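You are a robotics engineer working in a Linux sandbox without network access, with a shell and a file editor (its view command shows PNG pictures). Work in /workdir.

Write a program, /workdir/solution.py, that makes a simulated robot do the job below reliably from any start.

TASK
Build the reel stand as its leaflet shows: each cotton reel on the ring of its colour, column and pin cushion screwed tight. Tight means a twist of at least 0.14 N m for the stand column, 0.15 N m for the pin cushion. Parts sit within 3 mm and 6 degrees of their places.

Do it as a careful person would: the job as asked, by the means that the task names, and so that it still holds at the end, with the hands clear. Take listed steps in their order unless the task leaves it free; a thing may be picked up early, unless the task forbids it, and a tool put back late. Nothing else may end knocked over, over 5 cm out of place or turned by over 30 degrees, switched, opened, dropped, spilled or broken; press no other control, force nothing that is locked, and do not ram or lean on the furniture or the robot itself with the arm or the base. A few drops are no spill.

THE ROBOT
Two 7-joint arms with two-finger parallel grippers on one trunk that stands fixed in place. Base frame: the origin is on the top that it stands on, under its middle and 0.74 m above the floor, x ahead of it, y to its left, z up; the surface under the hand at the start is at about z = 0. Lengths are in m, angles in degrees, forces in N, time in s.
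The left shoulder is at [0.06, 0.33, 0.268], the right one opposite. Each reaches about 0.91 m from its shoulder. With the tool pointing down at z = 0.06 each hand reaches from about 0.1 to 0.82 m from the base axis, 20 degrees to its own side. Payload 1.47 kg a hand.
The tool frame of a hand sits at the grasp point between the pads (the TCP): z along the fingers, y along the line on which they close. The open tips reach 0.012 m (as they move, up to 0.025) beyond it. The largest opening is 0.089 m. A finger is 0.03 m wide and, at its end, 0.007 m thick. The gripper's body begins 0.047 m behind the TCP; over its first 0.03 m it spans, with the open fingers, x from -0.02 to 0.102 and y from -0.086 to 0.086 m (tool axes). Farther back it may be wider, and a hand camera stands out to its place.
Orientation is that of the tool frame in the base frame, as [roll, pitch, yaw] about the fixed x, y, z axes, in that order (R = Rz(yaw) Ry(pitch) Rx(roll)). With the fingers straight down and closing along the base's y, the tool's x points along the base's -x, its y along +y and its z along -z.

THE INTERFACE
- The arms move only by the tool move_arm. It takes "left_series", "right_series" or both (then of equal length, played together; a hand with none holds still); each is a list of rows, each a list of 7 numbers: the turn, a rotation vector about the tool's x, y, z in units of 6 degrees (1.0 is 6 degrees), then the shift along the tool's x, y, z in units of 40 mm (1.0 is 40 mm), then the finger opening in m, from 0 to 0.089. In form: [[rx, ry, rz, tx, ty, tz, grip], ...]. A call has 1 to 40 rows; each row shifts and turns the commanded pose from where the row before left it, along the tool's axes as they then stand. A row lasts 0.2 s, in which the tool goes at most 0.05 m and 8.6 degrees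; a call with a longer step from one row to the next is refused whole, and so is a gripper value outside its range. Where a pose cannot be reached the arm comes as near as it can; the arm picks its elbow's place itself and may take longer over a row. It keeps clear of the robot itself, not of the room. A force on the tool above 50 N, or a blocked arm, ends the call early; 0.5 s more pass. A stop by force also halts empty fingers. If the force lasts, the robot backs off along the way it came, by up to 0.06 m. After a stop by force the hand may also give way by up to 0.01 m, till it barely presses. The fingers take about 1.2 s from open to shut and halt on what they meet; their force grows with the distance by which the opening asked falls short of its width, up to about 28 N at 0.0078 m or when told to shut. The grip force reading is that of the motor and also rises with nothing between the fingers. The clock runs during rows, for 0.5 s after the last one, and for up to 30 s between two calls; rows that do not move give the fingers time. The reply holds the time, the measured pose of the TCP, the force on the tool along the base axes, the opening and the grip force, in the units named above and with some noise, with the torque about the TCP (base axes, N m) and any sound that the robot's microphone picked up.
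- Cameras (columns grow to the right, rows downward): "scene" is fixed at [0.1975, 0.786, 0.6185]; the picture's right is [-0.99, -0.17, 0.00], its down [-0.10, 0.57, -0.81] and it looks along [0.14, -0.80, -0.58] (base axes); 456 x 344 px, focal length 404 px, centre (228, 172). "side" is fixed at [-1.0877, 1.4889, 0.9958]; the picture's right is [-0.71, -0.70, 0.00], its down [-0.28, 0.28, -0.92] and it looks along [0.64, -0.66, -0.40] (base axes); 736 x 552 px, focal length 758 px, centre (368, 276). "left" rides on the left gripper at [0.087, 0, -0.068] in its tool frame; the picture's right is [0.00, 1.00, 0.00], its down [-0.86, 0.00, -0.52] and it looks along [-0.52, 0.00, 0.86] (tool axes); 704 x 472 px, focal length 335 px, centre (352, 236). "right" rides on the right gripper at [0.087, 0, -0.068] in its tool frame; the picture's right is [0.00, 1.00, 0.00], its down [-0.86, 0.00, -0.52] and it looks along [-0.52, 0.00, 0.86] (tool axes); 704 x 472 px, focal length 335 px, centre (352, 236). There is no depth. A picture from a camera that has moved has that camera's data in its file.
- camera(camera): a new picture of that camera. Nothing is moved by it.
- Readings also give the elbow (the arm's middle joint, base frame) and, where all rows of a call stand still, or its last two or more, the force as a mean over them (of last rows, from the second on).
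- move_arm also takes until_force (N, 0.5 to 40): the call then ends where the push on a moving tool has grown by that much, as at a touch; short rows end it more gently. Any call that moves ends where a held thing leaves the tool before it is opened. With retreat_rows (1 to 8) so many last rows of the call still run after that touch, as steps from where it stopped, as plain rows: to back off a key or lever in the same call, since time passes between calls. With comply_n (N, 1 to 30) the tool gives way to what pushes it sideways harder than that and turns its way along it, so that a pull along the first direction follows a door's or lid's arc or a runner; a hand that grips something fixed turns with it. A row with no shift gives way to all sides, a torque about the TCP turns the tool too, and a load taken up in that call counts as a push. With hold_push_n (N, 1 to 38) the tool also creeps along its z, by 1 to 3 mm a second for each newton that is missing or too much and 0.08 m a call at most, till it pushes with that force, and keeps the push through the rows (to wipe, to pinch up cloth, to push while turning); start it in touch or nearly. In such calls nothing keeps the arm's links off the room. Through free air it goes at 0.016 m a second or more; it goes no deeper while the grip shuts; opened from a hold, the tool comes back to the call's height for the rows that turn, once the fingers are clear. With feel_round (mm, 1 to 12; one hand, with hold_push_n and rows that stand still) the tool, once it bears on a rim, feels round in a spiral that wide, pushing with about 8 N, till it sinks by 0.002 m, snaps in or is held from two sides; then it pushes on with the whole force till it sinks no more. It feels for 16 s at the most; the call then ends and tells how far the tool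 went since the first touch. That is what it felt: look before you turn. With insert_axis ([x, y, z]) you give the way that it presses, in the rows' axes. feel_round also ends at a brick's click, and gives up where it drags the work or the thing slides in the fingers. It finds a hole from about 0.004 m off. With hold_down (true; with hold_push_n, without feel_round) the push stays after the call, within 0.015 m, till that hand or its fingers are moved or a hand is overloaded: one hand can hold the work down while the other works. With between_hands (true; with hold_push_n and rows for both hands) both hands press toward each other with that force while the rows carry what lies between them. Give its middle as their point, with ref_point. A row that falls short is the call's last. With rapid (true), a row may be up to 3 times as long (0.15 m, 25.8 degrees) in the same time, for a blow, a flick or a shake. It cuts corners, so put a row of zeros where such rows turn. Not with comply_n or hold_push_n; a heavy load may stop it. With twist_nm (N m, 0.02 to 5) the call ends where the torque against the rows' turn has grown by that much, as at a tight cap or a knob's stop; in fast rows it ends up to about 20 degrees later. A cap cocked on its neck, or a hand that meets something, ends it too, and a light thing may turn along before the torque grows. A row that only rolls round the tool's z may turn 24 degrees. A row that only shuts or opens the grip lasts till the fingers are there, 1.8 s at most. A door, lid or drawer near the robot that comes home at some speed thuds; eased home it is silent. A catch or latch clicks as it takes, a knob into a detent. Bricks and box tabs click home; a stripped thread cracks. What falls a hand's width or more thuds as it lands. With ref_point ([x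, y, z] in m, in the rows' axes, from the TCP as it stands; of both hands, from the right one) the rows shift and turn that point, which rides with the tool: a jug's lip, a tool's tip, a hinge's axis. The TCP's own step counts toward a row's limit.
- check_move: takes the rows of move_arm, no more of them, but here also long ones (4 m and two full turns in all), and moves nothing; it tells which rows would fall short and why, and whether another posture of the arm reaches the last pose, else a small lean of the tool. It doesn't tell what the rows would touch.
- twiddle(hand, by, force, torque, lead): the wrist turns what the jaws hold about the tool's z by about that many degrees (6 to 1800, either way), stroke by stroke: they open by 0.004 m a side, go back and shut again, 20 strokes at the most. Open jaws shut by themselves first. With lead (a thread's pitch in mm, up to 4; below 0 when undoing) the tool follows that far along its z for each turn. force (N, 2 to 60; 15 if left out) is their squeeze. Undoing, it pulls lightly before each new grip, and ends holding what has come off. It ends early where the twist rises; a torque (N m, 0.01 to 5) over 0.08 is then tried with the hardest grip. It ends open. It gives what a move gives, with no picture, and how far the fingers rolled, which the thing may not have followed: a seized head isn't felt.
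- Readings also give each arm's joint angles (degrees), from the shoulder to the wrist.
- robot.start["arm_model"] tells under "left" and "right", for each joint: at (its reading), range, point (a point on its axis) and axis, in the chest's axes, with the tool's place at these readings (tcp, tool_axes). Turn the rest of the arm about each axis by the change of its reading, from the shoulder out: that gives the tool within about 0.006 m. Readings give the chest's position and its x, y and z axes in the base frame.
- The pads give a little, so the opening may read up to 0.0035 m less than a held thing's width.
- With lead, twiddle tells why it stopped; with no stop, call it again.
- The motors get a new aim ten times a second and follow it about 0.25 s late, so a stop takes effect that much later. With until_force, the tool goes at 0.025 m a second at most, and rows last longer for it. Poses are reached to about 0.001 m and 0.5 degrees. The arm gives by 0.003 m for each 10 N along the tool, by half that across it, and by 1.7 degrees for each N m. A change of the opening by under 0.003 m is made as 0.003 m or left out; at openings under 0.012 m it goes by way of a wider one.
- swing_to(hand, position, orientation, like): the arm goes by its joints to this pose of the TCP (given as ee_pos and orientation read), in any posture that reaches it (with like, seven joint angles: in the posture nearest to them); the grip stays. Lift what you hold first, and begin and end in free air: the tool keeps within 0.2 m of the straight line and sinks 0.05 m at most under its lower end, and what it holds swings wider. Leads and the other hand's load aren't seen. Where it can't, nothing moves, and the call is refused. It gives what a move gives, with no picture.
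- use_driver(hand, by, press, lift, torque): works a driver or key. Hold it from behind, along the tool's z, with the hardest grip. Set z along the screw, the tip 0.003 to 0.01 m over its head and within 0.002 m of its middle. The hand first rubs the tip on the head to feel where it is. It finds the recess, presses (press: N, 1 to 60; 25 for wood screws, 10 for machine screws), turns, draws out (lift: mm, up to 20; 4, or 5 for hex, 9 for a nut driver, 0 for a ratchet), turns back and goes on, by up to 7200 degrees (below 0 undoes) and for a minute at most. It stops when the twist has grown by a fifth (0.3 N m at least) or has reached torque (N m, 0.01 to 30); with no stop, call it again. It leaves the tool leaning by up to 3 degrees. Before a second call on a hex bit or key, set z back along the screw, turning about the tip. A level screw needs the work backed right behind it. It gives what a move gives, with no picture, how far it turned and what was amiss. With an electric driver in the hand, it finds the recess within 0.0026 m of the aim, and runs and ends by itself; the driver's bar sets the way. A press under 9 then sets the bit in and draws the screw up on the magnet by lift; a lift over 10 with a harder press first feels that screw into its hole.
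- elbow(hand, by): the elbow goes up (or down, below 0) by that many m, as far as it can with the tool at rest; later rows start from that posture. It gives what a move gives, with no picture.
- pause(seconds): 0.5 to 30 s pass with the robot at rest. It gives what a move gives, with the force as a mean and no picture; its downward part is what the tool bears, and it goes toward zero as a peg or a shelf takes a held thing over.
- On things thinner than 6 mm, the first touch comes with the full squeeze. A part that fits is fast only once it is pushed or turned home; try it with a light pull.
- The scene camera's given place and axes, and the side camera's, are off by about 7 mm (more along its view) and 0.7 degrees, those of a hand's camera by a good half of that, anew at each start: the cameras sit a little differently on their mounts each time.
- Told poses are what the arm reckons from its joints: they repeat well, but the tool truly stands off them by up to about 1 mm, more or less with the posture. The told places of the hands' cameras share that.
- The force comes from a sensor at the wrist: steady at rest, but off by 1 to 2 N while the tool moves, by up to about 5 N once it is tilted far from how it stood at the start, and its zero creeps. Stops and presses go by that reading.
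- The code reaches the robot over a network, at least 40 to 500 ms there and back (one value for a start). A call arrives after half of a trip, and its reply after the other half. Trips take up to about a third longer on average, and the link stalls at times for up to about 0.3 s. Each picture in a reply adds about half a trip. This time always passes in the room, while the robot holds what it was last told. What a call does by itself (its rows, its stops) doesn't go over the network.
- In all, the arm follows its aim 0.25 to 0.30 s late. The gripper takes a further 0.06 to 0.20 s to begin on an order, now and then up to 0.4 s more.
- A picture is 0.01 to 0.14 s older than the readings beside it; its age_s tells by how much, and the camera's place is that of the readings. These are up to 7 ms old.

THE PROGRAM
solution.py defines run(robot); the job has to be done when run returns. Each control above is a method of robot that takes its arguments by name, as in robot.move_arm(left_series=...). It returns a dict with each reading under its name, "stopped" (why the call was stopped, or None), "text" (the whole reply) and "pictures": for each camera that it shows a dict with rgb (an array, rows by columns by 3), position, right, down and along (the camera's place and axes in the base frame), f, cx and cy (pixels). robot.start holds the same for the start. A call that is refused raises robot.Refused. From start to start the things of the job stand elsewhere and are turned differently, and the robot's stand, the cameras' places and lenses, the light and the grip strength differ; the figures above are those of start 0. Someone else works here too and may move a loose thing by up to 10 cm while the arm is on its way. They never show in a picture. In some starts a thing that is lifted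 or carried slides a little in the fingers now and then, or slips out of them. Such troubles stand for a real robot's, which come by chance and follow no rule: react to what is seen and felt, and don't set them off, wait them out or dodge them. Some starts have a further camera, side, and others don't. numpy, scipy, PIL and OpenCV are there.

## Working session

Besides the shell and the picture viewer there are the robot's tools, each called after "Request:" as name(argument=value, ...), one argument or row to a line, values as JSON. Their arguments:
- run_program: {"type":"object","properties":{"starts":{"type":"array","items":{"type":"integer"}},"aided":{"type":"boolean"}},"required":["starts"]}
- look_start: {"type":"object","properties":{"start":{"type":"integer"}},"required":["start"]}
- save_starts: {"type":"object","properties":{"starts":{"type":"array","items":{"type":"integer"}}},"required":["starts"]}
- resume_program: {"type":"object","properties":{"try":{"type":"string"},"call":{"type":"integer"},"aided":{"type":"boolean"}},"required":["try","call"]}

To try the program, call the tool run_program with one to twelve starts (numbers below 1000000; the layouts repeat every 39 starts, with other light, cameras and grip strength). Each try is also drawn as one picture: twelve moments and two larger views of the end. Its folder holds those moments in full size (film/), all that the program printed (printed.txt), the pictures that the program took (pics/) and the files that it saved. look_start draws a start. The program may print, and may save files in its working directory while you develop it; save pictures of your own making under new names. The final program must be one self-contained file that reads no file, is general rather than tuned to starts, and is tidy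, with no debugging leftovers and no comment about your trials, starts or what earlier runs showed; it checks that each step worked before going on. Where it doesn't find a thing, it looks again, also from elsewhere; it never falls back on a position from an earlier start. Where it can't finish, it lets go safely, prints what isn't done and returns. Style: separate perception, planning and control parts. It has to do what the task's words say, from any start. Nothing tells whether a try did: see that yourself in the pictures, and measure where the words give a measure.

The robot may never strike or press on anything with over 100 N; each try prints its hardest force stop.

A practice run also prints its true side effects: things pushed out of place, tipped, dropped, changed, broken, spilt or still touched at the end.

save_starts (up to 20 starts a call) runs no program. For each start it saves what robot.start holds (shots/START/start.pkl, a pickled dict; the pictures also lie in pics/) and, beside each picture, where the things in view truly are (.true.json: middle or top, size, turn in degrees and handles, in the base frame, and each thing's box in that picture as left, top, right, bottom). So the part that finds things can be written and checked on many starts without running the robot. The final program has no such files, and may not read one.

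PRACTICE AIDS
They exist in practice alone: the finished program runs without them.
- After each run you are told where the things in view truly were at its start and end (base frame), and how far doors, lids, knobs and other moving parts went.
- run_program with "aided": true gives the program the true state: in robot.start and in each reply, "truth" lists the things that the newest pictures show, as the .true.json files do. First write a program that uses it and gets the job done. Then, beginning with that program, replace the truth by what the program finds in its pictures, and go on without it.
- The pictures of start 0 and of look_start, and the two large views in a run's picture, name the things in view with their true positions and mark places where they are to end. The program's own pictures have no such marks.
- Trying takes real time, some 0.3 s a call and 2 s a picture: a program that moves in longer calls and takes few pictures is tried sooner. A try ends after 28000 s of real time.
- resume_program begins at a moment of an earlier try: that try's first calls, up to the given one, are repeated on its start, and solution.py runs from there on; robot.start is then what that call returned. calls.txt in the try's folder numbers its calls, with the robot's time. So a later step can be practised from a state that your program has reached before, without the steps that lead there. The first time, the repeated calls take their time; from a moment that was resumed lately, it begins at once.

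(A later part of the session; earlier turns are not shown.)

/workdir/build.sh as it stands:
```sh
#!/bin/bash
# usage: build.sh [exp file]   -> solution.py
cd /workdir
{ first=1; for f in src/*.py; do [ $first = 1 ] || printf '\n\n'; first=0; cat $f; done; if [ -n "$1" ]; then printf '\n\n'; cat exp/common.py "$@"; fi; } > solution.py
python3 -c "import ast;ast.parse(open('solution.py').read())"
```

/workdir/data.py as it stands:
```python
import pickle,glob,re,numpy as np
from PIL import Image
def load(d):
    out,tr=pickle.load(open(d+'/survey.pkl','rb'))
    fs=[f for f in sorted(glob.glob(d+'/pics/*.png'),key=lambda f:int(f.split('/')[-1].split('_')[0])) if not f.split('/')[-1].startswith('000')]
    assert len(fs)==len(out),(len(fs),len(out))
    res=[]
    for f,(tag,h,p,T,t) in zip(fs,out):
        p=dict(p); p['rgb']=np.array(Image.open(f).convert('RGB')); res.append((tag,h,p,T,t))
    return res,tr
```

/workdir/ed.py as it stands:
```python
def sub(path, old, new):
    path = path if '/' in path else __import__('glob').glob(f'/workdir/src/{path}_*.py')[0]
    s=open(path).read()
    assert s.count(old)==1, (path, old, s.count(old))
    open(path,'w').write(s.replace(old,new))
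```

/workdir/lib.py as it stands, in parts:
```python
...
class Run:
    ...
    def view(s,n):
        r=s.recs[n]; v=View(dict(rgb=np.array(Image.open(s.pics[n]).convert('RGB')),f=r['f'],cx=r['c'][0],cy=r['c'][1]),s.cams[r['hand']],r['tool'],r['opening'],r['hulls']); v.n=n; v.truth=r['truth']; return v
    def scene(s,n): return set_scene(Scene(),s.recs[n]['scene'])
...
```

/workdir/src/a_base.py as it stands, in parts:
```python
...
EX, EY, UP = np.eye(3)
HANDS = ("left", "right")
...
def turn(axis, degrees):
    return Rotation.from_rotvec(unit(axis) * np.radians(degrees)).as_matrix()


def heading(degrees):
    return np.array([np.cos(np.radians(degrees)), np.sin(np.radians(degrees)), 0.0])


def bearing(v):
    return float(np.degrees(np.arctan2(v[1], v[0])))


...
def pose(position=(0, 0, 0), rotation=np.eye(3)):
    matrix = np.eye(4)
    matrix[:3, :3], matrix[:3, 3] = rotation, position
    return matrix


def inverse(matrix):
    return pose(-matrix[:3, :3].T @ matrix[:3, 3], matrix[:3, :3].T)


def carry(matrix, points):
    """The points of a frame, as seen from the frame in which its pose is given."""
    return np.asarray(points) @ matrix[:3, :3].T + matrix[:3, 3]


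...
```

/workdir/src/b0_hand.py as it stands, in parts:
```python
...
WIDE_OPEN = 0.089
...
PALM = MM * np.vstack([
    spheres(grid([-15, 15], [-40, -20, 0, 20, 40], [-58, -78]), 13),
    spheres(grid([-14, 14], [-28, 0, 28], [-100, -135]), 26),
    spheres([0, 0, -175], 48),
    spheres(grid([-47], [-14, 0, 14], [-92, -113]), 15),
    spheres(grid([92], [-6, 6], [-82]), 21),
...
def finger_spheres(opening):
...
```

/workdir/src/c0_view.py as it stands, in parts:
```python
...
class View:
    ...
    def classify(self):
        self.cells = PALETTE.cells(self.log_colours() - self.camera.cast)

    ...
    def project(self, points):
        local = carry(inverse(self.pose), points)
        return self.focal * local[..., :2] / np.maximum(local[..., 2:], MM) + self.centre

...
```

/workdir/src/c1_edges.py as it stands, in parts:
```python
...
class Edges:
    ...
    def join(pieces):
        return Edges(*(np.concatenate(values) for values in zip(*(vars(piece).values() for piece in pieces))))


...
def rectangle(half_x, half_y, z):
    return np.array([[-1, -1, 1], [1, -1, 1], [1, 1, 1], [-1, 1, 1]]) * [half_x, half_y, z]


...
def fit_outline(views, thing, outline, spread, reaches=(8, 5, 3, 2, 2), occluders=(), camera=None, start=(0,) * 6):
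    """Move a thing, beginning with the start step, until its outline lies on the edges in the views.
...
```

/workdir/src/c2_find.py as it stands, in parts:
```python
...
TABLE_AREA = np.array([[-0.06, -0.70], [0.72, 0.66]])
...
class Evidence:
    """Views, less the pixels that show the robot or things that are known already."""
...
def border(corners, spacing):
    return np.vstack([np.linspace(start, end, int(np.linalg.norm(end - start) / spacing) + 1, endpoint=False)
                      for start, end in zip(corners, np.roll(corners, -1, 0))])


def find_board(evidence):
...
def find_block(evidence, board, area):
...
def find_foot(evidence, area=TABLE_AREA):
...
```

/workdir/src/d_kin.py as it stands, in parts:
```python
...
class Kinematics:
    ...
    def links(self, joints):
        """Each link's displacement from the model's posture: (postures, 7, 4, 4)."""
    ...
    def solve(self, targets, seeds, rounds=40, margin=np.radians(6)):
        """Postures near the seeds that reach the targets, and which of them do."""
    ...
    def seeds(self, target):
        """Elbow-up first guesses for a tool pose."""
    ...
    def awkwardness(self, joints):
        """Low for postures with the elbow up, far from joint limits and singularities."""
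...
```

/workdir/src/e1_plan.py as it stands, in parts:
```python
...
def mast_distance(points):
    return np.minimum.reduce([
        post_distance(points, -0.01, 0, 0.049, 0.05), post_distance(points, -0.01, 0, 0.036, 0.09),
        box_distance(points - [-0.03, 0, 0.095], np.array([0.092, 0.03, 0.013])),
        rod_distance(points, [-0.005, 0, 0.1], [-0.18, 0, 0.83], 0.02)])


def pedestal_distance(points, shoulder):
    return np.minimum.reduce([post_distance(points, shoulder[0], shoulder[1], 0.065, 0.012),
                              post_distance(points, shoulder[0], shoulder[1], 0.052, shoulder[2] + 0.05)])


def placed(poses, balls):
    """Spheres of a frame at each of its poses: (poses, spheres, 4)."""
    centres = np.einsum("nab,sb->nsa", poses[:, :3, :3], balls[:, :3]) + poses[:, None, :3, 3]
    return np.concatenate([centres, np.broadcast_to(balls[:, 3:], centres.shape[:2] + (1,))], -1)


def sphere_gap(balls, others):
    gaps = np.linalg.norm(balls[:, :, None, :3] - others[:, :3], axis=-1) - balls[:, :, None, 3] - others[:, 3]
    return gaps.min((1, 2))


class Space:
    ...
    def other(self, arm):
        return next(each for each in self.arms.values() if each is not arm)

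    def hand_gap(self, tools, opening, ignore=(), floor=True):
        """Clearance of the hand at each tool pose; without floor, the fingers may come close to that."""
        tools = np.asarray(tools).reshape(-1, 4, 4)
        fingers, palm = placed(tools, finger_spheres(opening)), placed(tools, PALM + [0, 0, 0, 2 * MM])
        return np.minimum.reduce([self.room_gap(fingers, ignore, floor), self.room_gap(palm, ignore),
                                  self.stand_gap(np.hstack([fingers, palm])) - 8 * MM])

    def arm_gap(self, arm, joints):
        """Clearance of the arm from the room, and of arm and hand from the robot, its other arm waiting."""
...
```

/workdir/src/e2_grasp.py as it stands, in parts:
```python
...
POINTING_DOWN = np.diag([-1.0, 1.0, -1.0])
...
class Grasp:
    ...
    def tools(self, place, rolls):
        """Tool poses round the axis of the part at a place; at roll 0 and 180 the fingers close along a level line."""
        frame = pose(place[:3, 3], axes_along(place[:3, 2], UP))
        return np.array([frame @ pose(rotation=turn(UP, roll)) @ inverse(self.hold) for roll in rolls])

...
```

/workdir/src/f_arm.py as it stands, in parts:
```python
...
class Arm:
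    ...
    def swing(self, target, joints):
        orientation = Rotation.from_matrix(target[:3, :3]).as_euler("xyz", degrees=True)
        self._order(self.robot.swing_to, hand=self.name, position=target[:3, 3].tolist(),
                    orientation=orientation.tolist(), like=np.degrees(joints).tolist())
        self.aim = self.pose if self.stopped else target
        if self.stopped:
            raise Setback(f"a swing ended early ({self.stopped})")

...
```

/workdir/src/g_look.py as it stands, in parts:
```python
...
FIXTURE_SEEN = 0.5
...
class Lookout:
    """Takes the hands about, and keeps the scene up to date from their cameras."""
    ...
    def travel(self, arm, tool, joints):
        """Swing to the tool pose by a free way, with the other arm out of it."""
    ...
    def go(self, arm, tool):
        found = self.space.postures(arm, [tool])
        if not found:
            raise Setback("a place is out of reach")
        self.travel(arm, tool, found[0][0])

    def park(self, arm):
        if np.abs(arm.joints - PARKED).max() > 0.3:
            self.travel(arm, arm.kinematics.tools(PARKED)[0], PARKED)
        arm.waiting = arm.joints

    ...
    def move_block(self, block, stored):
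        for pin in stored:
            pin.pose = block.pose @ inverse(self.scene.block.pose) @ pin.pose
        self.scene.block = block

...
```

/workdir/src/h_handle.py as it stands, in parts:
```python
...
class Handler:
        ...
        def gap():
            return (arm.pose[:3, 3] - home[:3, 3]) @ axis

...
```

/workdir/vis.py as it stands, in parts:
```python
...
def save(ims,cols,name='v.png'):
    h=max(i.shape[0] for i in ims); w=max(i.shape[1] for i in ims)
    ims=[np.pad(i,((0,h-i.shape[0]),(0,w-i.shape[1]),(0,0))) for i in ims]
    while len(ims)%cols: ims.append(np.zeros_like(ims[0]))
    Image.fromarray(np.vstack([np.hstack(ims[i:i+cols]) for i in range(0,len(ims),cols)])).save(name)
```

```bash
cd /workdir && export OMP_NUM_THREADS=1 OPENBLAS_NUM_THREADS=1 && cat vis.py | head -40 && grep "find_board" runs/014_start*/log.txt | cut -c1-120 && python3 - <<'EOF'
from lib import *
r=Run('014_start1'); sc=r.scene(38); ims=[]
print(sc.board.pose[:3,3],bearing(sc.board.pose[:3,0]))
for n in (36,38):
    v=r.view(n); im=v.rgb.copy()
    for z in (0,0.009):
      for p in v.project(carry(sc.board.pose,border(rectangle(0.14,0.32,z),0.004))):
        if abs(p).max()<2000: cv2.circle(im,tuple(np.round(p).astype(int).tolist()),1,(255,0,0) if z else (0,0,255),-1)
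    ims.append(im)
Image.fromarray(np.hstack(ims)).save('v.png')
EOF
```

```text
import numpy as np, cv2, pickle, glob
from PIL import Image
from dev0 import *
def camR(p): return np.array([p['right'],p['down'],p['along']]).T
def proj(p,X):
    d=(np.asarray(X)-p['position'])@camR(p); return d[...,:2]/d[...,2:]*p['f']+[p['cx'],p['cy']]
def ortho(p,o,u,v,ur,vr,res,grid=0.01,lab=2,gain=1.0):
    U,V=np.meshgrid(np.arange(ur[0],ur[1],res),np.arange(vr[1],vr[0],-res))
    uv=proj(p,np.array(o)+U[...,None]*np.array(u)+V[...,None]*np.array(v)).astype(np.float32)-0.5
    im=cv2.remap(p['rgb'],uv[...,0],uv[...,1],cv2.INTER_CUBIC)
    im=(255*(im/255.)**(1/gain)).astype(np.uint8)
    ov=im.copy()
    for k in range(int(np.ceil(ur[0]/grid)),int(ur[1]/grid)+1):
        x=int(round((k*grid-ur[0])/res)); cv2.line(ov,(x,0),(x,im.shape[0]),(0,255,255),1)
    for k in range(int(np.ceil(vr[0]/grid)),int(vr[1]/grid)+1):
        y=int(round((vr[1]-k*grid)/res)); cv2.line(ov,(0,y),(im.shape[1],y),(0,255,255),1)
    im=cv2.addWeighted(im,0.75,ov,0.25,0)
    for k in range(int(np.ceil(ur[0]/grid)),int(ur[1]/grid)+1):
        if k%lab==0: cv2.putText(im,str(int(round(k*grid*1000))),(int((k*grid-ur[0])/res)-8,12),0,0.35,(255,255,0),1)
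    for k in range(int(np.ceil(vr[0]/grid)),int(vr[1]/grid)+1):
        if k%lab==0: cv2.putText(im,str(int(round(k*grid*1000))),(0,int((vr[1]-k*grid)/res)+4),0,0.35,(255,255,0),1)
    return im
def save(ims,cols,name='v.png'):
    h=max(i.shape[0] for i in ims); w=max(i.shape[1] for i in ims)
    ims=[np.pad(i,((0,h-i.shape[0]),(0,w-i.shape[1]),(0,0))) for i in ims]
    while len(ims)%cols: ims.append(np.zeros_like(ims[0]))
    Image.fromarray(np.vstack([np.hstack(ims[i:i+cols]) for i in range(0,len(ims),cols)])).save(name)
runs/014_start0/log.txt:   57 c38 p12 find_board (337.0,42.1,0.0) -3 m 0.75
runs/014_start0/log.txt:  101 c65 p20 find_board (338.7,43.6,0.0) -3 m 0.74
runs/014_start1/log.txt:   54 c38 p12 find_board (338.7,-119.8,0.0) 0 m 0.75
runs/014_start1/log.txt:   93 c66 p20 find_board (338.8,-121.8,0.0) -0 m 0.80
runs/014_start1/log.txt:  168 c110 p34 find_board (339.1,-147.8,0.0) 0 m 0.74
runs/014_start7/log.txt:   66 c38 p12 find_board (295.8,33.1,0.0) 1 m 0.72
runs/014_start7/log.txt:  109 c65 p20 find_board (297.3,33.6,0.0) 1 m 0.81
runs/014_start9/log.txt:   57 c38 p12 find_board (352.9,-8.7,0.0) 0 m 0.69
runs/014_start9/log.txt:   93 c64 p20 find_board (354.1,-45.9,0.0) 1 m 0.69
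[ 0.3395 -0.1455 -0.    ] -0.0663553908677679
```

View /workdir/v.png

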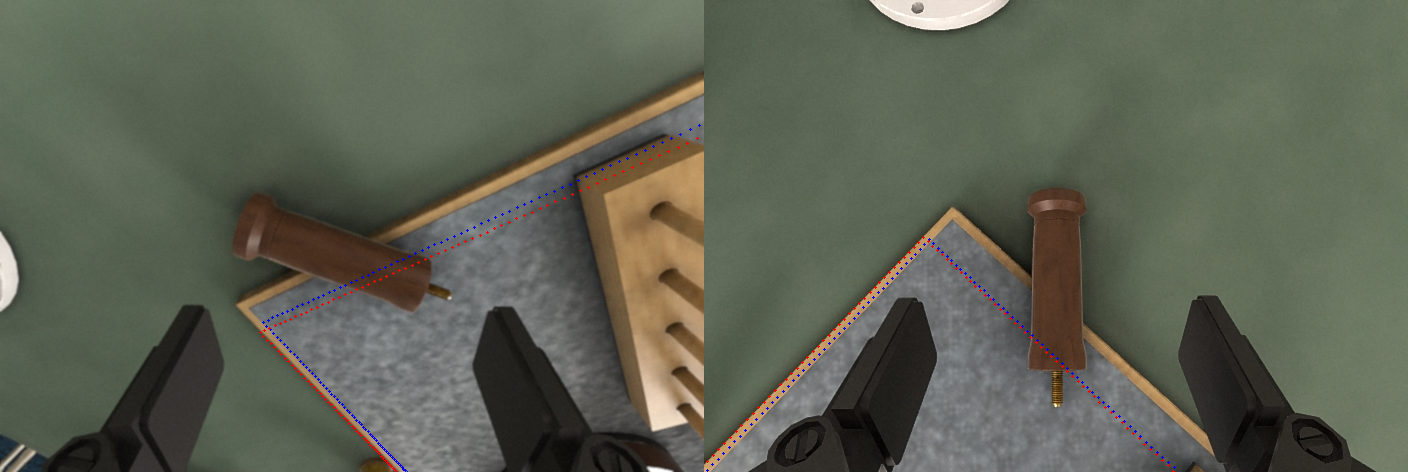

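```bash
cd /workdir && export OMP_NUM_THREADS=1 OPENBLAS_NUM_THREADS=1 && cat t_find.py data.py && python3 - <<'EOF'
from ed import sub
sub('c2','''def border(corners, spacing):
    return np.vstack([np.linspace(start, end, int(np.linalg.norm(end - start) / spacing) + 1, endpoint=False)
                      for start, end in zip(corners, np.roll(corners, -1, 0))])
''','''def border(corners, count):
    """As many points on each side of a polygon, so that its short sides count as much as its long ones."""
    return np.vstack([np.linspace(start, end, count + 2)[1:-1] for start, end in zip(corners, np.roll(corners, -1, 0))])
''')
sub('c2','''BOARD_SIZE[2]), 0.04), name, weight) for inset, name, weight in
               ((0.012, "felt", 0.5), (0.05, "felt", 0.5), (-0.004, "felt", -0.5))]''','''BOARD_SIZE[2]), 10), name, weight) for inset, name, weight in
               ((0.011, "felt", 0.4), (0.022, "felt", 0.3), (0.05, "felt", 0.3), (0, "felt", -0.3), (-0.012, "felt", -0.2))]''')
sub('c2','np.linspace(-0.15, 0.15, 11), range(-30, 31, 6))','np.linspace(-0.15, 0.15, 21), range(-30, 31, 6))')
sub('c2','top), 0.012), "wood", 0.6)','top), 9), "wood", 0.6)')
sub('c2','top), 0.016), "wood", -0.5)','top), 7), "wood", -0.5)')
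EOF
cat > t_fix.py <<'EOF'
from lib import *
import sys,time
for d in sys.argv[1:]:
    r=Run(d); 
    ks=[0]+[int(l.split()[2][1:]) for l in open(r.d+'/log.txt') if 'SWEEP' in l][1:3]
    for k in ks:
        V=[r.view(n) for n in range(k,k+12)]
        if k==0:
            for h in HANDS: r.cams[h].cast=[x['cast'] for x in r.recs[13:] if x['hand']==h][0]
            for v in V: v.classify()
        T={(t['name'],tuple(t['centre'])):t for v in V for t in v.truth}
        pins=[t['centre'] for t in T.values() if t['name']=='reel pin' and abs(t['centre'][2]-0.049)<0.001]
        t0=time.time(); foot,_=find_foot(Evidence(V)); ev=Evidence(V,[foot]); b,m=find_board(ev); bl,m2=find_block(ev,b,TABLE_AREA)
        f=fit_outline(V,b,board_edges,[6,6,0,0,0,2]); g=fit_outline(V,bl,block_edges,[6,6,0,0,0,2])
        print(d,k,'board',b.pose[:2,3]*1000,'%.2f'%m,f.pose[:2,3]*1000,'sup %.2f'%f.support,'| block-board',carry(inverse(f.pose),g.pose[:3,3])[:2]*1000,'%.2f'%m2,'err',(g.pose[:2,3]-np.mean(pins,0)[:2])*1000 if len(pins)==5 else '','t %.1f'%(time.time()-t0))
EOF
python3 t_fix.py 014_start0 014_start1 014_start7 014_start9 013_start0 013_start7 2>&1 | sed 's/\.\([0-9]\)[0-9][0-9]\+/.\1/g'
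```

```text
from lib import *
import time,sys
def stand_hulls():
    H=[]
    for y in (0.33,-0.33):
        H.append(np.vstack([[0.06,y,z]+0.068*spokes(1,0.5) for z in (0,0.32)]))
    H.append(np.vstack([[-0.01,0,z]+0.052*spokes(1,0.5) for z in (0,0.1)]))
    H.append(grid([-0.125,0.065],[-0.032,0.032],[0.08,0.11]))
    return H
IM=[]
for d in sys.argv[1:]:
    D,tr=load(d); cams={h:Camera() for h in HANDS}
    V=[View(p,cams[h],T,WIDE_OPEN,stand_hulls()) for tag,h,p,T,t in D]
    t0=time.time()
    for h in HANDS: balance_colours(cams[h],[v for v,x in zip(V,D) if x[1]==h and x[0]=='survey'])
    S=[v for v,x in zip(V,D) if x[0]=='survey']; TH=[v for v,x in zip(V,D) if x[0]=='thimble']
    ts=true_scene(tr); sc=Scene()
    foot,q=find_foot(Evidence(S)); print(d)
    for h in HANDS:
        vs=[v for v,x in zip(V,D) if x[1]==h and x[0]!='thimble']
        f=fit_outline(vs,foot,foot_edges,[6,6,6,5,5,6],reaches=(14,10,8,5,3,2,2),camera=cams[h]); foot.pose=f.pose
    sc.foot=foot
    ev=Evidence(S,[foot])
    sc.board,q=find_board(ev); sc.block,q=find_block(ev,sc.board); sc.leaflet,q=find_leaflet(ev,sc.board)
    for thing, outline in ((sc.board, board_edges), (sc.block, block_edges), (sc.leaflet, leaflet_edges)):
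        thing.pose = fit_outline(S, thing, outline, [6, 6, 0, 0, 0, 2]).pose
    sc.parts+=[Part('pin',p) for p in sc.pin_places()]
    def show(p,q,vs):
        t=min(ts.all(p.kind),key=lambda t:np.linalg.norm(t.middle-p.middle))
        print('  %-12s q %.2f'%(p.name,q)+' %s %.0f/%.0f'%(((p.middle-t.middle)*1000).round(1),p.tilt,t.tilt),np.round(match_terms(LayeredEvidence(vs,sc.things([p])),p,p.middle[None],p.axis[None]),2).ravel(),thread_colour(vs,p,sc.things([p])) if p.kind=='reel' else '','t',round(time.time()-t0,1))
    for k,c in LOOSE_PARTS:
        p=Part(k,pose(),c); p.pose,q=find_part(S,sc,p); sc.parts.append(p)
        if k!='reel' or c in('green','purple'): show(p,q,S)
    if TH: p.pose,q=find_part(TH,sc,p,p.middle[:2]+[[-.12],[.12]],[p.middle]); show(p,q,TH); IM+=[overlay(v,[p],size=280) for v in TH]
    p=Part('pin',pose()); p.pose,q=find_part(S,sc,p); print('  ghost pin',round(q,2),p.middle)
save(IM,4)
import pickle,glob,re,numpy as np
from PIL import Image
def load(d):
    out,tr=pickle.load(open(d+'/survey.pkl','rb'))
    fs=[f for f in sorted(glob.glob(d+'/pics/*.png'),key=lambda f:int(f.split('/')[-1].split('_')[0])) if not f.split('/')[-1].startswith('000')]
    assert len(fs)==len(out),(len(fs),len(out))
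    res=[]
    for f,(tag,h,p,T,t) in zip(fs,out):
        p=dict(p); p['rgb']=np.array(Image.open(f).convert('RGB')); res.append((tag,h,p,T,t))
    return res,tr
014_start0 0 board [340.5  42.0] 0.70 [338.8  40.3] sup 0.45 | block-board [ 75.7 205.2] 0.81 err [0.5 0.6] t 1.3
014_start1 0 board [ 340.1 -118.4] 0.80 [ 339.5 -120.0] sup 0.82 | block-board [ 75.2 204.9] 0.79 err [-0.0 -0.1] t 1.2
014_start1 22 board [ 339.2 -118.7] 0.79 [ 339.5 -119.9] sup 0.83 | block-board [ 72.5 204.9] 0.80 err [-2.6 -0.1] t 1.3
014_start7 0 board [296.7  33.4] 0.82 [295.8   34.4] sup 0.80 | block-board [ 75.0 205.2] 0.82 err [-0.1 -0.0] t 1.4
014_start9 0 board [354.0  -7.4] 0.77 [353.3  -9.2] sup 0.75 | block-board [ 74.8 205.0] 0.81 err [0.0 0.2] t 1.5
013_start0 0 board [338.8  41.3] 0.70 [339.2  39.8] sup 0.40 | block-board [ 75.4 205.3] 0.80 err [0.3 0.3] t 1.3
013_start0 44 board [338.6  39.8] 0.74 [340.3  40.6] sup 0.50 | block-board [ 69.6 203.4] 0.78 err [-5.8  -0.2] t 1.4
013_start0 64 board [340.9   39.7] 0.80 [340.0  39.5] sup 0.54 | block-board [-136.8  123.4] 0.40 err  t 1.3
013_start7 0 board [297.4  33.5] 0.81 [295.84    34.5] sup 0.72 | block-board [ 74.9 204.8] 0.83 err [-0.2 -0.3] t 1.3
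```

```bash
cd /workdir && python3 - <<'EOF'
from ed import sub
sub('g','''        for thing, outline in ((board, board_edges), (block, block_edges), (leaflet, leaflet_edges)):
            thing.pose = fit_outline(views, thing, outline, [6, 6, 0, 0, 0, 2]).pose
        stored = [pin for pin in scene.parts if scene.stored(pin)]
        scene.board, scene.foot = board, scene.foot or foot
        scene.leaflet = leaflet if leaflet_match > FIXTURE_SEEN else scene.leaflet
        if block_match > FIXTURE_SEEN - 0.2:
            self.move_block(block, stored)
''','''        stored = [pin for pin in scene.parts if scene.stored(pin)]
        self.move_block(best_fitting(views, [scene.block, block], block_edges), stored)
        scene.board = best_fitting(views, [scene.board, board], board_edges)
        scene.leaflet = best_fitting(views, [scene.leaflet, leaflet], leaflet_edges)
        scene.foot = scene.foot or foot
''')
sub('c2','''def find_foot(''','''def best_fitting(views, guesses, outline):
    """Of the guesses at a thing that lies flat, the one that the views bear out best, with its outline fitted."""
    fits = [(fit_outline(views, guess, outline, [6, 6, 0, 0, 0, 2]), guess) for guess in guesses if guess]
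    fit, guess = max(fits, key=lambda each: each[0].support * each[0].count)
    return replace(guess, pose=fit.pose)


def find_foot(''')
EOF
cat > exp/e7.py <<'EOF'
def run(robot):
    lo=Lookout(robot); rng=np.random.default_rng(1); out=[]
    lo.park(lo.arms['left']); lo.park(lo.arms['right'])
    for name,s in (('left',-1),('right',1)):
        arm=lo.arms[name]; other=lo.space.other(arm); K=arm.kinematics
        neutral=pose([0.3,0,0.3],POINTING_DOWN); lo.go(arm,neutral); q0=arm.joints; n=0
        while n<110:
            mode=rng.random()
            if mode<0.6: p=np.array([0.06,0.33*s,0])+rng.uniform(0.12,0.27)*heading(-s*rng.uniform(-20,85))
            elif mode<0.8: p=np.array([0.06,-0.33*s,0])+rng.uniform(0.12,0.24)*heading(s*rng.uniform(-20,85))
            else: p=np.array([rng.uniform(0.08,0.22),rng.uniform(-0.15,0.15),0])
            p[2]=rng.uniform(0.14,0.22)
            R=turn(heading(rng.uniform(0,360)),rng.choice([0,0,20,40]))@turn(UP,rng.uniform(0,360))@POINTING_DOWN
            T=pose(p,R); J,ok=K.solve(T,K.seeds(T))
            if not ok.any(): continue
            J=J[ok]; gap=lo.space.arm_gap(arm,J); c=K.awkwardness(J)+(np.maximum(0,0.04-gap)/0.025)**2; i=c.argmin()
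            if gap[i]<-0.005 or gap[i]>0.07 and rng.random()<0.7 or c[i]>7 or lo.space.hand_gap(T,WIDE_OPEN)[0]<0: continue
            n+=1; ch=inverse(arm.aim)@T
            row=[*Rotation.from_matrix(ch[:3,:3]).as_rotvec(degrees=True)/6,*ch[:3,3]/0.04,0.089]
            try: txt=robot.check_move(**{name+'_series':[[float(x) for x in row]]})['text']
            except robot.Refused as e: txt=str(e)
            try: arm.swing(T,J[i]); acc=True
            except Refusal: acc=False
            except Setback as e: acc=str(e)
            out.append(dict(name=name,T=T,q=J[i],q0=q0,got=arm.joints,other=other.joints,acc=acc,txt=txt))
            if acc:
                try: arm.swing(neutral,q0)
                except Setback:
                    try: lo.travel(arm,neutral,q0)
                    except Setback: print('stuck'); break
        lo.park(arm)
    pickle.dump((out,{k:v for k,v in robot.start.items() if k!='pictures'}),open('sw.pkl','wb'))
EOF
./build.sh exp/e7.py
```

```text
(no output)
```

Request:
run_program(
  starts=[9],
  aided=true,
)

```text
start 9: the program ran to its end; ended at 1178 s after 603 calls; force stops 0; side effects: none; picture: runs/015_start9/film.png
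truly, at the start (base frame, m): round stand foot middle [0.353, -0.009, 0.03], turned -90.0 degrees; reel pin middle [0.426, 0.276, 0.049], turned -90.0 degrees; cotton reel middle [0.409, -0.274, 0.031], turned 115.0 degrees; reel pin middle [0.427, 0.236, 0.049], turned -90.0 degrees; cotton reel middle [0.321, -0.368, 0.022], turned -17.0 degrees; reel pin middle [0.427, 0.196, 0.049], turned -90.0 degrees; cotton reel middle [0.185, -0.175, 0.014], turned 86.0 degrees; reel pin middle [0.427, 0.156, 0.049], turned -90.0 degrees; cotton reel middle [0.48, -0.051, 0.031], turned 80.0 degrees; reel pin middle [0.427, 0.116, 0.049], turned -90.0 degrees; cotton reel middle [0.235, -0.094, 0.031], turned -171.0 degrees; steel thimble middle [0.183, -0.006, 0.011], turned -104.0 degrees; button dish middle [0.217, 0.154, 0.019], turned -156.0 degrees; stand column middle [0.386, 0.338, 0.016], turned -102.0 degrees; pin cushion middle [0.327, -0.146, 0.038], turned 100.0 degrees; pin block middle [0.427, 0.196, 0.021], turned -90.0 degrees
truly, at the end (base frame, m): round stand foot middle [0.353, -0.009, 0.03], turned -90.0 degrees; reel pin middle [0.426, 0.276, 0.049], turned -90.0 degrees; cotton reel middle [0.409, -0.274, 0.031], turned 115.0 degrees; reel pin middle [0.427, 0.236, 0.049], turned -90.0 degrees; cotton reel middle [0.321, -0.368, 0.022], turned -17.0 degrees; reel pin middle [0.427, 0.196, 0.049], turned -90.0 degrees; cotton reel middle [0.185, -0.175, 0.014], turned 86.0 degrees; reel pin middle [0.427, 0.156, 0.049], turned -90.0 degrees; cotton reel middle [0.48, -0.051, 0.031], turned 80.0 degrees; reel pin middle [0.427, 0.116, 0.049], turned -90.0 degrees; cotton reel middle [0.235, -0.094, 0.031], turned -171.0 degrees; steel thimble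 middle [0.183, -0.006, 0.011], turned -104.0 degrees; button dish middle [0.217, 0.154, 0.019], turned -156.0 degrees; stand column middle [0.386, 0.338, 0.016], turned -102.0 degrees; pin cushion middle [0.327, -0.146, 0.038], turned 100.0 degrees
```

```bash
cd /workdir && export OMP_NUM_THREADS=1 OPENBLAS_NUM_THREADS=1 && cat > t_sw.py <<'EOF'
from lib import *
import collections
out,st=pickle.load(open('runs/015_start9/sw.pkl','rb'))
class R:
    class Refused(Exception): pass
    start=st
lo=Lookout(R)
print(len(out),collections.Counter(str(o['acc']) for o in out))
print(collections.Counter((o['acc'],re.sub(r'-?[\d.]+','#',o['txt'])[:330]) for o in out).most_common(9))
EOF
python3 t_sw.py
```

```text
220 Counter({'True': 152, 'False': 67, 'a swing ended early (stopped (left hand): the arm was blocked (arm near the other arm); the commanded pose is now the measured one)': 1})
[((True, 'every row is in reach'), 124), ((False, 'right hand would fall short: row # (row #: the arm would meet the other arm; short by # m and # degrees; no clear posture reaches the last pose from here; it does with the tool turned by [#, #, #] degrees about the base axes)'), 21), ((False, 'left hand would fall short: row # (row #: the arm would meet the other arm; short by # m and # degrees; no clear posture reaches the last pose from here; it does with the tool turned by [#, #, #] degrees about the base axes)'), 18), ((True, 'left hand would fall short: row # (row #: joint #, # at its end (# is at the shoulder); short by # m and # degrees; another posture of the arm reaches the last pose)'), 9), ((True, 'right hand would fall short: row # (row #: joint #, # at its end (# is at the shoulder); short by # m and # degrees; another posture of the arm reaches the last pose)'), 9), ((False, 'every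 row is in reach'), 7), ((False, 'left hand would fall short: row # (row #: the arm would meet the other arm; short by # m and # degrees; no clear posture reaches the last pose from here)'), 6), ((True, 'right hand would fall short: row # (row #: joint # at its end (# is at the shoulder); short by # m and # degrees; another posture of the arm reaches the last pose)'), 3), ((False, 'right hand would fall short: row # (row #: the arm would meet the other arm; short by # m and # degrees; no clear posture reaches the last pose from here)'), 3)]
```

```bash
cd /workdir && export OMP_NUM_THREADS=1 OPENBLAS_NUM_THREADS=1 && cat >> t_sw.py <<'EOF'
rows=[]
for o in out:
    arm=lo.arms[o['name']]; other=lo.space.other(arm); other.waiting=o['other']; K=arm.kinematics
    body=K.body(o['q']); tools=K.tools(o['q']); palm=placed(tools,PALM); fing=placed(tools,finger_spheres(WIDE_OPEN)); links=K.link_of
    ob=other.kinematics.body(o['other'])[0]; sh=other.kinematics.shoulder
    g=dict(body_ob=sphere_gap(body,ob)[0],palm_ob=sphere_gap(palm,ob)[0],
      body_ped=(pedestal_distance(body[0,:,:3],sh)-body[0,:,3]).min(),palm_ped=(pedestal_distance(palm[0,:,:3],sh)-palm[0,:,3]).min(),fing_ped=(pedestal_distance(fing[0,:,:3],sh)-fing[0,:,3]).min(),
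      ownped=min((pedestal_distance(x[:,:3],K.shoulder)-x[:,3]).min() for x in (palm[0],fing[0],body[0,links>=4])),
      mast=min((mast_distance(x[:,:3])-x[:,3]).min() for x in (palm[0],fing[0],body[0])),gap=lo.space.arm_gap(arm,o['q'][None])[0])
    d=np.linalg.norm(body[0,:,None,:3]-ob[:,:3],axis=-1)-body[0,:,None,3]-ob[:,3]; i,j=np.unravel_index(d.argmin(),d.shape)
    why=re.findall(r'row \d+: ([^;]*);',o['txt'])
    rows.append((min(g['body_ob'],g['palm_ob'],g['body_ped'],g['palm_ped'],g['fing_ped']),o['acc'] is True,o['name'][0],g,links[i],links[j],why[0][-14:] if why else '',np.degrees(np.abs(o['got']-o['q']).max())))
rows.sort(key=lambda r:r[0])
print('other-arm gap bins: n, refused')
for lo_,hi in zip(np.arange(-10,110,10),np.arange(0,120,10)):
    s=[r for r in rows if lo_<=r[0]*1000<hi]; print(lo_,hi,len(s),sum(not r[1] for r in s))
for r in rows:
    if (r[1] and r[0]<0.045) or (not r[1] and r[0]>0.03): print('ACC' if r[1] else 'REF',r[2],' '.join('%s %3.0f'%(k,v*1000) for k,v in r[3].items()),r[4],r[5],r[6],'%.0f'%r[7] if r[1] else '')
EOF
python3 t_sw.py | tail -n +3
```

```text
other-arm gap bins: n, refused
-10 0 6 6
0 10 17 16
10 20 17 16
20 30 16 13
30 40 13 7
40 50 12 3
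50 60 10 1
60 70 25 0
70 80 7 0
80 90 3 0
90 100 4 0
100 110 4 0
ACC r body_ob  53 palm_ob   1 body_ped  75 palm_ped  19 fing_ped  86 ownped 333 mast  96 gap   1 5 1  5
ACC r body_ob  70 palm_ob  10 body_ped  92 palm_ped  27 fing_ped 119 ownped 306 mast  76 gap  10 5 0  2
ACC r body_ob  63 palm_ob  23 body_ped  91 palm_ped  45 fing_ped 151 ownped 372 mast 154 gap  23 5 0  the other arm 1
ACC l body_ob  25 palm_ob  41 body_ped  84 palm_ped  62 fing_ped  84 ownped 526 mast 113 gap  25 4 1  the shoulder) 4
ACC l body_ob  28 palm_ob  50 body_ped  72 palm_ped  78 fing_ped  98 ownped 534 mast  88 gap  28 4 1  3
REF r body_ob  33 palm_ob  31 body_ped  62 palm_ped  66 fing_ped 126 ownped 344 mast  49 gap  31 5 0  the other arm 
REF l body_ob 121 palm_ob  32 body_ped 143 palm_ped  73 fing_ped 154 ownped 373 mast 175 gap  32 4 1  the other arm 
REF l body_ob  33 palm_ob  37 body_ped  57 palm_ped  76 fing_ped 107 ownped 372 mast 102 gap  33 4 1  the other arm 
REF r body_ob  75 palm_ob  33 body_ped  96 palm_ped  74 fing_ped 125 ownped 399 mast 152 gap  33 5 0  the shoulder) 
ACC l body_ob  98 palm_ob  34 body_ped 136 palm_ped  64 fing_ped 125 ownped 325 mast 125 gap  34 5 1  9
ACC l body_ob  54 palm_ob  35 body_ped  88 palm_ped  63 fing_ped 135 ownped 532 mast  98 gap  35 4 1  2
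REF r body_ob 117 palm_ob  35 body_ped 150 palm_ped  73 fing_ped  42 ownped 264 mast 125 gap  35 5 0  the shoulder) 
ACC l body_ob  38 palm_ob  35 body_ped  96 palm_ped  68 fing_ped  62 ownped 478 mast 113 gap  35 4 1  the other arm 1
ACC l body_ob  36 palm_ob  42 body_ped  55 palm_ped  73 fing_ped 126 ownped 327 mast  63 gap  36 5 1  2
ACC r body_ob  76 palm_ob  36 body_ped 128 palm_ped  65 fing_ped 118 ownped 458 mast 143 gap  36 4 1  0
REF l body_ob  72 palm_ob  37 body_ped 114 palm_ped  76 fing_ped  42 ownped 396 mast 196 gap  37 5 1  the other arm 
REF l body_ob 154 palm_ob  39 body_ped 176 palm_ped  60 fing_ped  77 ownped 193 mast 100 gap  39 5 0  the other arm 
ACC r body_ob 117 palm_ob  46 body_ped 155 palm_ped  74 fing_ped  39 ownped 270 mast 146 gap  46 5 0  1
ACC l body_ob  40 palm_ob  42 body_ped  88 palm_ped  76 fing_ped  55 ownped 479 mast 112 gap  40 4 1  the other arm 1
ACC r body_ob  41 palm_ob  48 body_ped  92 palm_ped  74 fing_ped  48 ownped 456 mast 121 gap  41 4 1  the other arm 0
ACC r body_ob  41 palm_ob  49 body_ped 119 palm_ped  77 fing_ped 104 ownped 505 mast 118 gap  41 4 2  1
REF l body_ob  74 palm_ob  42 body_ped 110 palm_ped  78 fing_ped  45 ownped 437 mast 234 gap  42 5 2  the other arm 
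REF r body_ob 102 palm_ob  45 body_ped 136 palm_ped  76 fing_ped 101 ownped 302 mast 120 gap  45 5 1  the shoulder) 
REF l body_ob  50 palm_ob  47 body_ped  77 palm_ped  81 fing_ped  99 ownped 332 mast 115 gap  47 5 1  
REF r body_ob 124 palm_ob  58 body_ped 159 palm_ped  91 fing_ped  63 ownped 330 mast 209 gap  58 5 0  the other arm 
REF r body_ob 371 palm_ob 289 body_ped 403 palm_ped 321 fing_ped 283 ownped  18 mast  80 gap  18 5 0  
REF l body_ob 392 palm_ob 325 body_ped 419 palm_ped 356 fing_ped 412 ownped  30 mast 116 gap  30 4 1  
REF l body_ob 365 palm_ob 472 body_ped 425 palm_ped 508 fing_ped 527 ownped  32 mast  94 gap  45 2 1  
REF l body_ob 412 palm_ob 386 body_ped 438 palm_ped 419 fing_ped 445 ownped  26 mast 175 gap  26 5 0  
REF r body_ob 472 palm_ob 432 body_ped 504 palm_ped 467 fing_ped 514 ownped  16 mast 233 gap  11 4 1  
REF r body_ob 488 palm_ob 471 body_ped 517 palm_ped 505 fing_ped 602 ownped  17 mast 233 gap  43 0 0  
```

```bash
cd /workdir && export OMP_NUM_THREADS=1 OPENBLAS_NUM_THREADS=1 && cat >> t_sw.py <<'EOF'
print('----')
for r,o in sorted([(r,None) for r in rows if r[0]>0.06],key=lambda x:x[0][3]['ownped'])[:26]: print('ACC' if r[1] else 'REF',r[2],' '.join('%s %3.0f'%(k,r[3][k]*1000) for k in ('ownped','mast','gap')),r[6])
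print([('ACC' if r[1] else 'REF',round(r[3]['mast']*1000)) for r in sorted([r for r in rows if r[0]>0.06],key=lambda r:r[3]['mast'])[:14]])
EOF
python3 t_sw.py | sed -n '/----/,$p'; cut -c1-300 runs/014_start1/log.txt | grep -B3 -A3 "Setback" | grep -i -B2 -A2 "dish" | head -40; grep -c REFUSED runs/014*/log.txt
```

```text
----
ACC r ownped  10 mast 106 gap  10  the shoulder)
ACC r ownped  11 mast 211 gap  13 
ACC l ownped  14 mast 233 gap  20 
REF r ownped  16 mast 233 gap  11 
REF r ownped  17 mast 233 gap  43 
REF r ownped  18 mast  80 gap  18 
ACC r ownped  21 mast  59 gap  21  the shoulder)
ACC l ownped  21 mast 234 gap  45 
ACC r ownped  22 mast  47 gap  19 e robot's body
ACC l ownped  23 mast 107 gap  23 
ACC l ownped  24 mast  91 gap  22 
ACC l ownped  24 mast 144 gap  17 
REF l ownped  26 mast 175 gap  26 
ACC l ownped  26 mast 148 gap  26 
ACC l ownped  28 mast 124 gap  18 
ACC r ownped  28 mast 163 gap  25 
ACC l ownped  29 mast 100 gap  29 
REF l ownped  30 mast 116 gap  30 
ACC l ownped  30 mast  98 gap  35 
ACC l ownped  31 mast 171 gap  33 
ACC l ownped  31 mast 118 gap  30 
REF l ownped  32 mast  94 gap  45 
ACC r ownped  32 mast 186 gap  20  the shoulder)
ACC r ownped  33 mast 105 gap  33  the shoulder)
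ACC l ownped  34 mast 219 gap  21 
ACC r ownped  36 mast 233 gap  36  the shoulder)
[('ACC', 11), ('ACC', 15), ('ACC', 21), ('ACC', 24), ('ACC', 30), ('ACC', 30), ('ACC', 35), ('ACC', 35), ('ACC', 37), ('ACC', 42), ('ACC', 43), ('ACC', 44), ('ACC', 44), ('ACC', 45)]
 1225 c627 p138 REFUSED left {'hand': '', 'position': [0.186, -0.182, 0.168], 'orientation': '', 'like': [82.679, 11.973, -3.565, 113.637, -10.415, 51.325, 73.936]} the robot refused an order (it found no way there; nothing moved)
 1225 c627 p138 RECOVER Setback('there is no free way for the arm') ['mount', 'take', 'approach', 'travel']
 1233 c634 p140 find dish [138, 139] (188.3,-181.2,16.4) m 0.77 err(0.3,-0.2,-0.6) tilt 5/10
 1233 c634 p140 PLAN dish (188.3,-181.2,16.4) t5 az-175 -> (None, 'left', 'cost 0.3 lean 0 open 0.089') dt 0
 1236 c637 p141 confirmed dish err(0.4,-0.4,0.0) tilt 8/10 m 0.71
 1245 c642 p141 RECOVER Setback('the fingers did not close on it as they should') ['mount', 'take', 'close_on']
 1254 c649 p143 find dish [141, 142] (188.6,-180.9,16.8) m 0.74 err(0.6,0.1,-0.2) tilt 6/10
 1254 c649 p143 PLAN dish (188.6,-180.9,16.8) t6 az164 -> (None, 'left', 'cost 0.3 lean 0 open 0.089') dt 0
 1257 c652 p144 confirmed dish err(0.3,-0.2,-0.5) tilt 11/10 m 0.76
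runs/014_start0/log.txt:0
runs/014_start1/log.txt:4
runs/014_start7/log.txt:168
runs/014_start9/log.txt:1
```

```bash
cd /workdir && sed -n 636,660p runs/014_start1/calls.txt | cut -c1-260; cut -c1-250 runs/014_start1/log.txt | grep -A12 "^ 1257"; grep -h "dish" runs/014_start0/log.txt runs/014_start9/log.txt | cut -c1-170
```

```text
636 1240.7 s move_arm
637 1242.7 s move_arm
638 1244.7 s move_arm
639 1247.8 s move_arm
640 1249.2 s swing_to
641 1250.3 s pause
642 1250.3 s camera
643 1252.6 s swing_to
644 1253.6 s pause
645 1253.7 s camera
646 1255.8 s swing_to
647 1256.9 s pause
648 1256.9 s camera
649 1258.9 s move_arm
650 1262.5 s move_arm
651 1264.5 s move_arm
652 1266.1 s move_arm
653 1266.9 s move_arm
654 1268.4 s swing_to
655 1269.5 s pause
656 1269.5 s camera
657 1273.0 s move_arm
658 1277.7 s move_arm
659 1278.7 s move_arm
660 1281.1 s move_arm
 1257 c652 p144 confirmed dish err(0.3,-0.2,-0.5) tilt 11/10 m 0.76
 1264 c655 p144 gripped dish op 0.0807
 1270 c660 p145 inhand dish 144 shift (-0.6,0.1,0.3) ang 0.6 m 0.73 err(-0.1,-0.1,-0.5) tilt 1/1 | before err(0.4,-0.4,-0.2) tilt 0/1
 1270 c660 p145 foot [144] (339.9,-120.4,29.0) yaw 0.0 sup 0.59 n 201 err(-0.1,-0.4,-1.0) tilt 0/0 
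 1278 c662 p145   reply left ['until_force'] (339.7,-120.6,148.4) op 0.0807 F [-0.1  0.9  0.5] stopped in row 19 (left hand): the force on the tool changed by as much as was asked; the commanded pose now lies on the row's line, as far along as the to
 1278 c662 p145 press_home True z over seat (-0.1,-0.5,-0.1)
 1284 c668 p146 foot [145] (340.3,-120.4,29.0) yaw 0.1 sup 0.69 n 109 err(0.3,-0.4,-1.0) tilt 0/0 
 1284 c668 p146 onmate dish [145] off (-0.3,-0.2,-1.3) m 0.72 err(0.0,0.4,-1.8) tilt 1/0
 1284 c668 p146 is_home dish True
 1296 c676 p148 find cushion [146, 147] (459.7,-162.0,36.7) m 0.69 err(-0.3,-0.0,-1.3) tilt 1/0
 1296 c676 p148 PLAN cushion (459.7,-162.0,36.7) t0 az0 -> (None, 'right', 'cost 0.1 lean 0 open 0.064') dt 0
 1298 c679 p149 confirmed cushion err(-0.2,0.1,-1.4) tilt 0/0 m 0.61
 1306 c682 p149 gripped cushion op 0.0499
  101 c65 p20 find dish 0..11 (204.0,233.8,17.3) m 0.90 tilt 13
 1066 c522 p116 find dish [114, 115] (204.2,234.1,17.5) m 0.76 err(0.2,0.1,-0.5) tilt 10/12
 1066 c522 p116 PLAN dish (204.2,234.1,17.5) t10 az175 -> (0, 'right', 'cost 3.4 lean 13 open 0.089') dt 9
 1086 c527 p117 confirmed dish err(0.0,0.1,-0.2) tilt 13/12 m 0.75
 1095 c530 p117 gripped dish op 0.0794
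 1100 c534 p118 inhand dish 117 shift (-0.4,-0.1,0.9) ang 0.6 m 0.73 err(-0.3,0.2,-0.8) tilt 1/1 | before err(0.2,-0.0,-0.0) tilt 0/1
 1120 c546 p120 find dish [118, 119] (288.1,192.6,18.3) m 0.89 err(0.1,-0.4,-0.7) tilt 1/0
 1120 c546 p120 PLAN dish (288.1,192.6,18.3) t0 az0 -> (None, 'right', 'cost 0.6 lean 0 open 0.089') dt 0
 1131 c551 p121 confirmed dish err(0.1,-0.2,-0.6) tilt 0/0 m 0.79
 1139 c554 p121 gripped dish op 0.0809
 1145 c559 p122 inhand dish 121 shift (-0.7,-0.1,3.5) ang 0.5 m 0.71 err(-0.3,0.5,-0.2) tilt 0/1 | before err(0.2,-0.0,3.3) tilt 0/1
 1160 c566 p123 onmate dish [122] off (-0.0,-0.4,-1.1) m 0.77 err(0.4,0.4,-1.6) tilt 0/0
 1160 c566 p123 is_home dish True
 1408 c605 p131 onmate dish [128, 129, 130] off (0.5,-0.6,0.3) m 0.72 err(0.9,0.0,-0.2) tilt 1/0
 1408 c605 p131 is_home dish True
   93 c64 p20 find dish 0..11 (217.4,154.0,18.4) m 0.92 tilt 1
  912 c449 p99 find dish [97, 98] (217.2,154.1,17.7) m 0.88 err(0.2,0.1,-1.3) tilt 1/0
  912 c449 p99 PLAN dish (217.2,154.1,17.7) t1 az-88 -> (None, 'right', 'cost 0.6 lean 0 open 0.089') dt 1
  923 c455 p100 confirmed dish err(0.2,0.2,-1.2) tilt 1/0 m 0.80
  931 c458 p100 gripped dish op 0.0803
  935 c462 p101 inhand dish 100 shift (-0.0,0.0,-0.5) ang 1.1 m 0.78 err(0.5,0.3,-0.7) tilt 1/1 | before err(0.5,0.3,-1.2) tilt 0/1
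  949 c469 p102 onmate dish [101] off (0.1,0.6,0.1) m 0.78 err(0.4,-0.8,-0.4) tilt 1/0
  949 c469 p102 is_home dish True
 1192 c507 p110 onmate dish [107, 108, 109] off (0.2,0.3,-0.1) m 0.71 err(0.6,0.0,-0.6) tilt 1/0
 1192 c507 p110 is_home dish True
```

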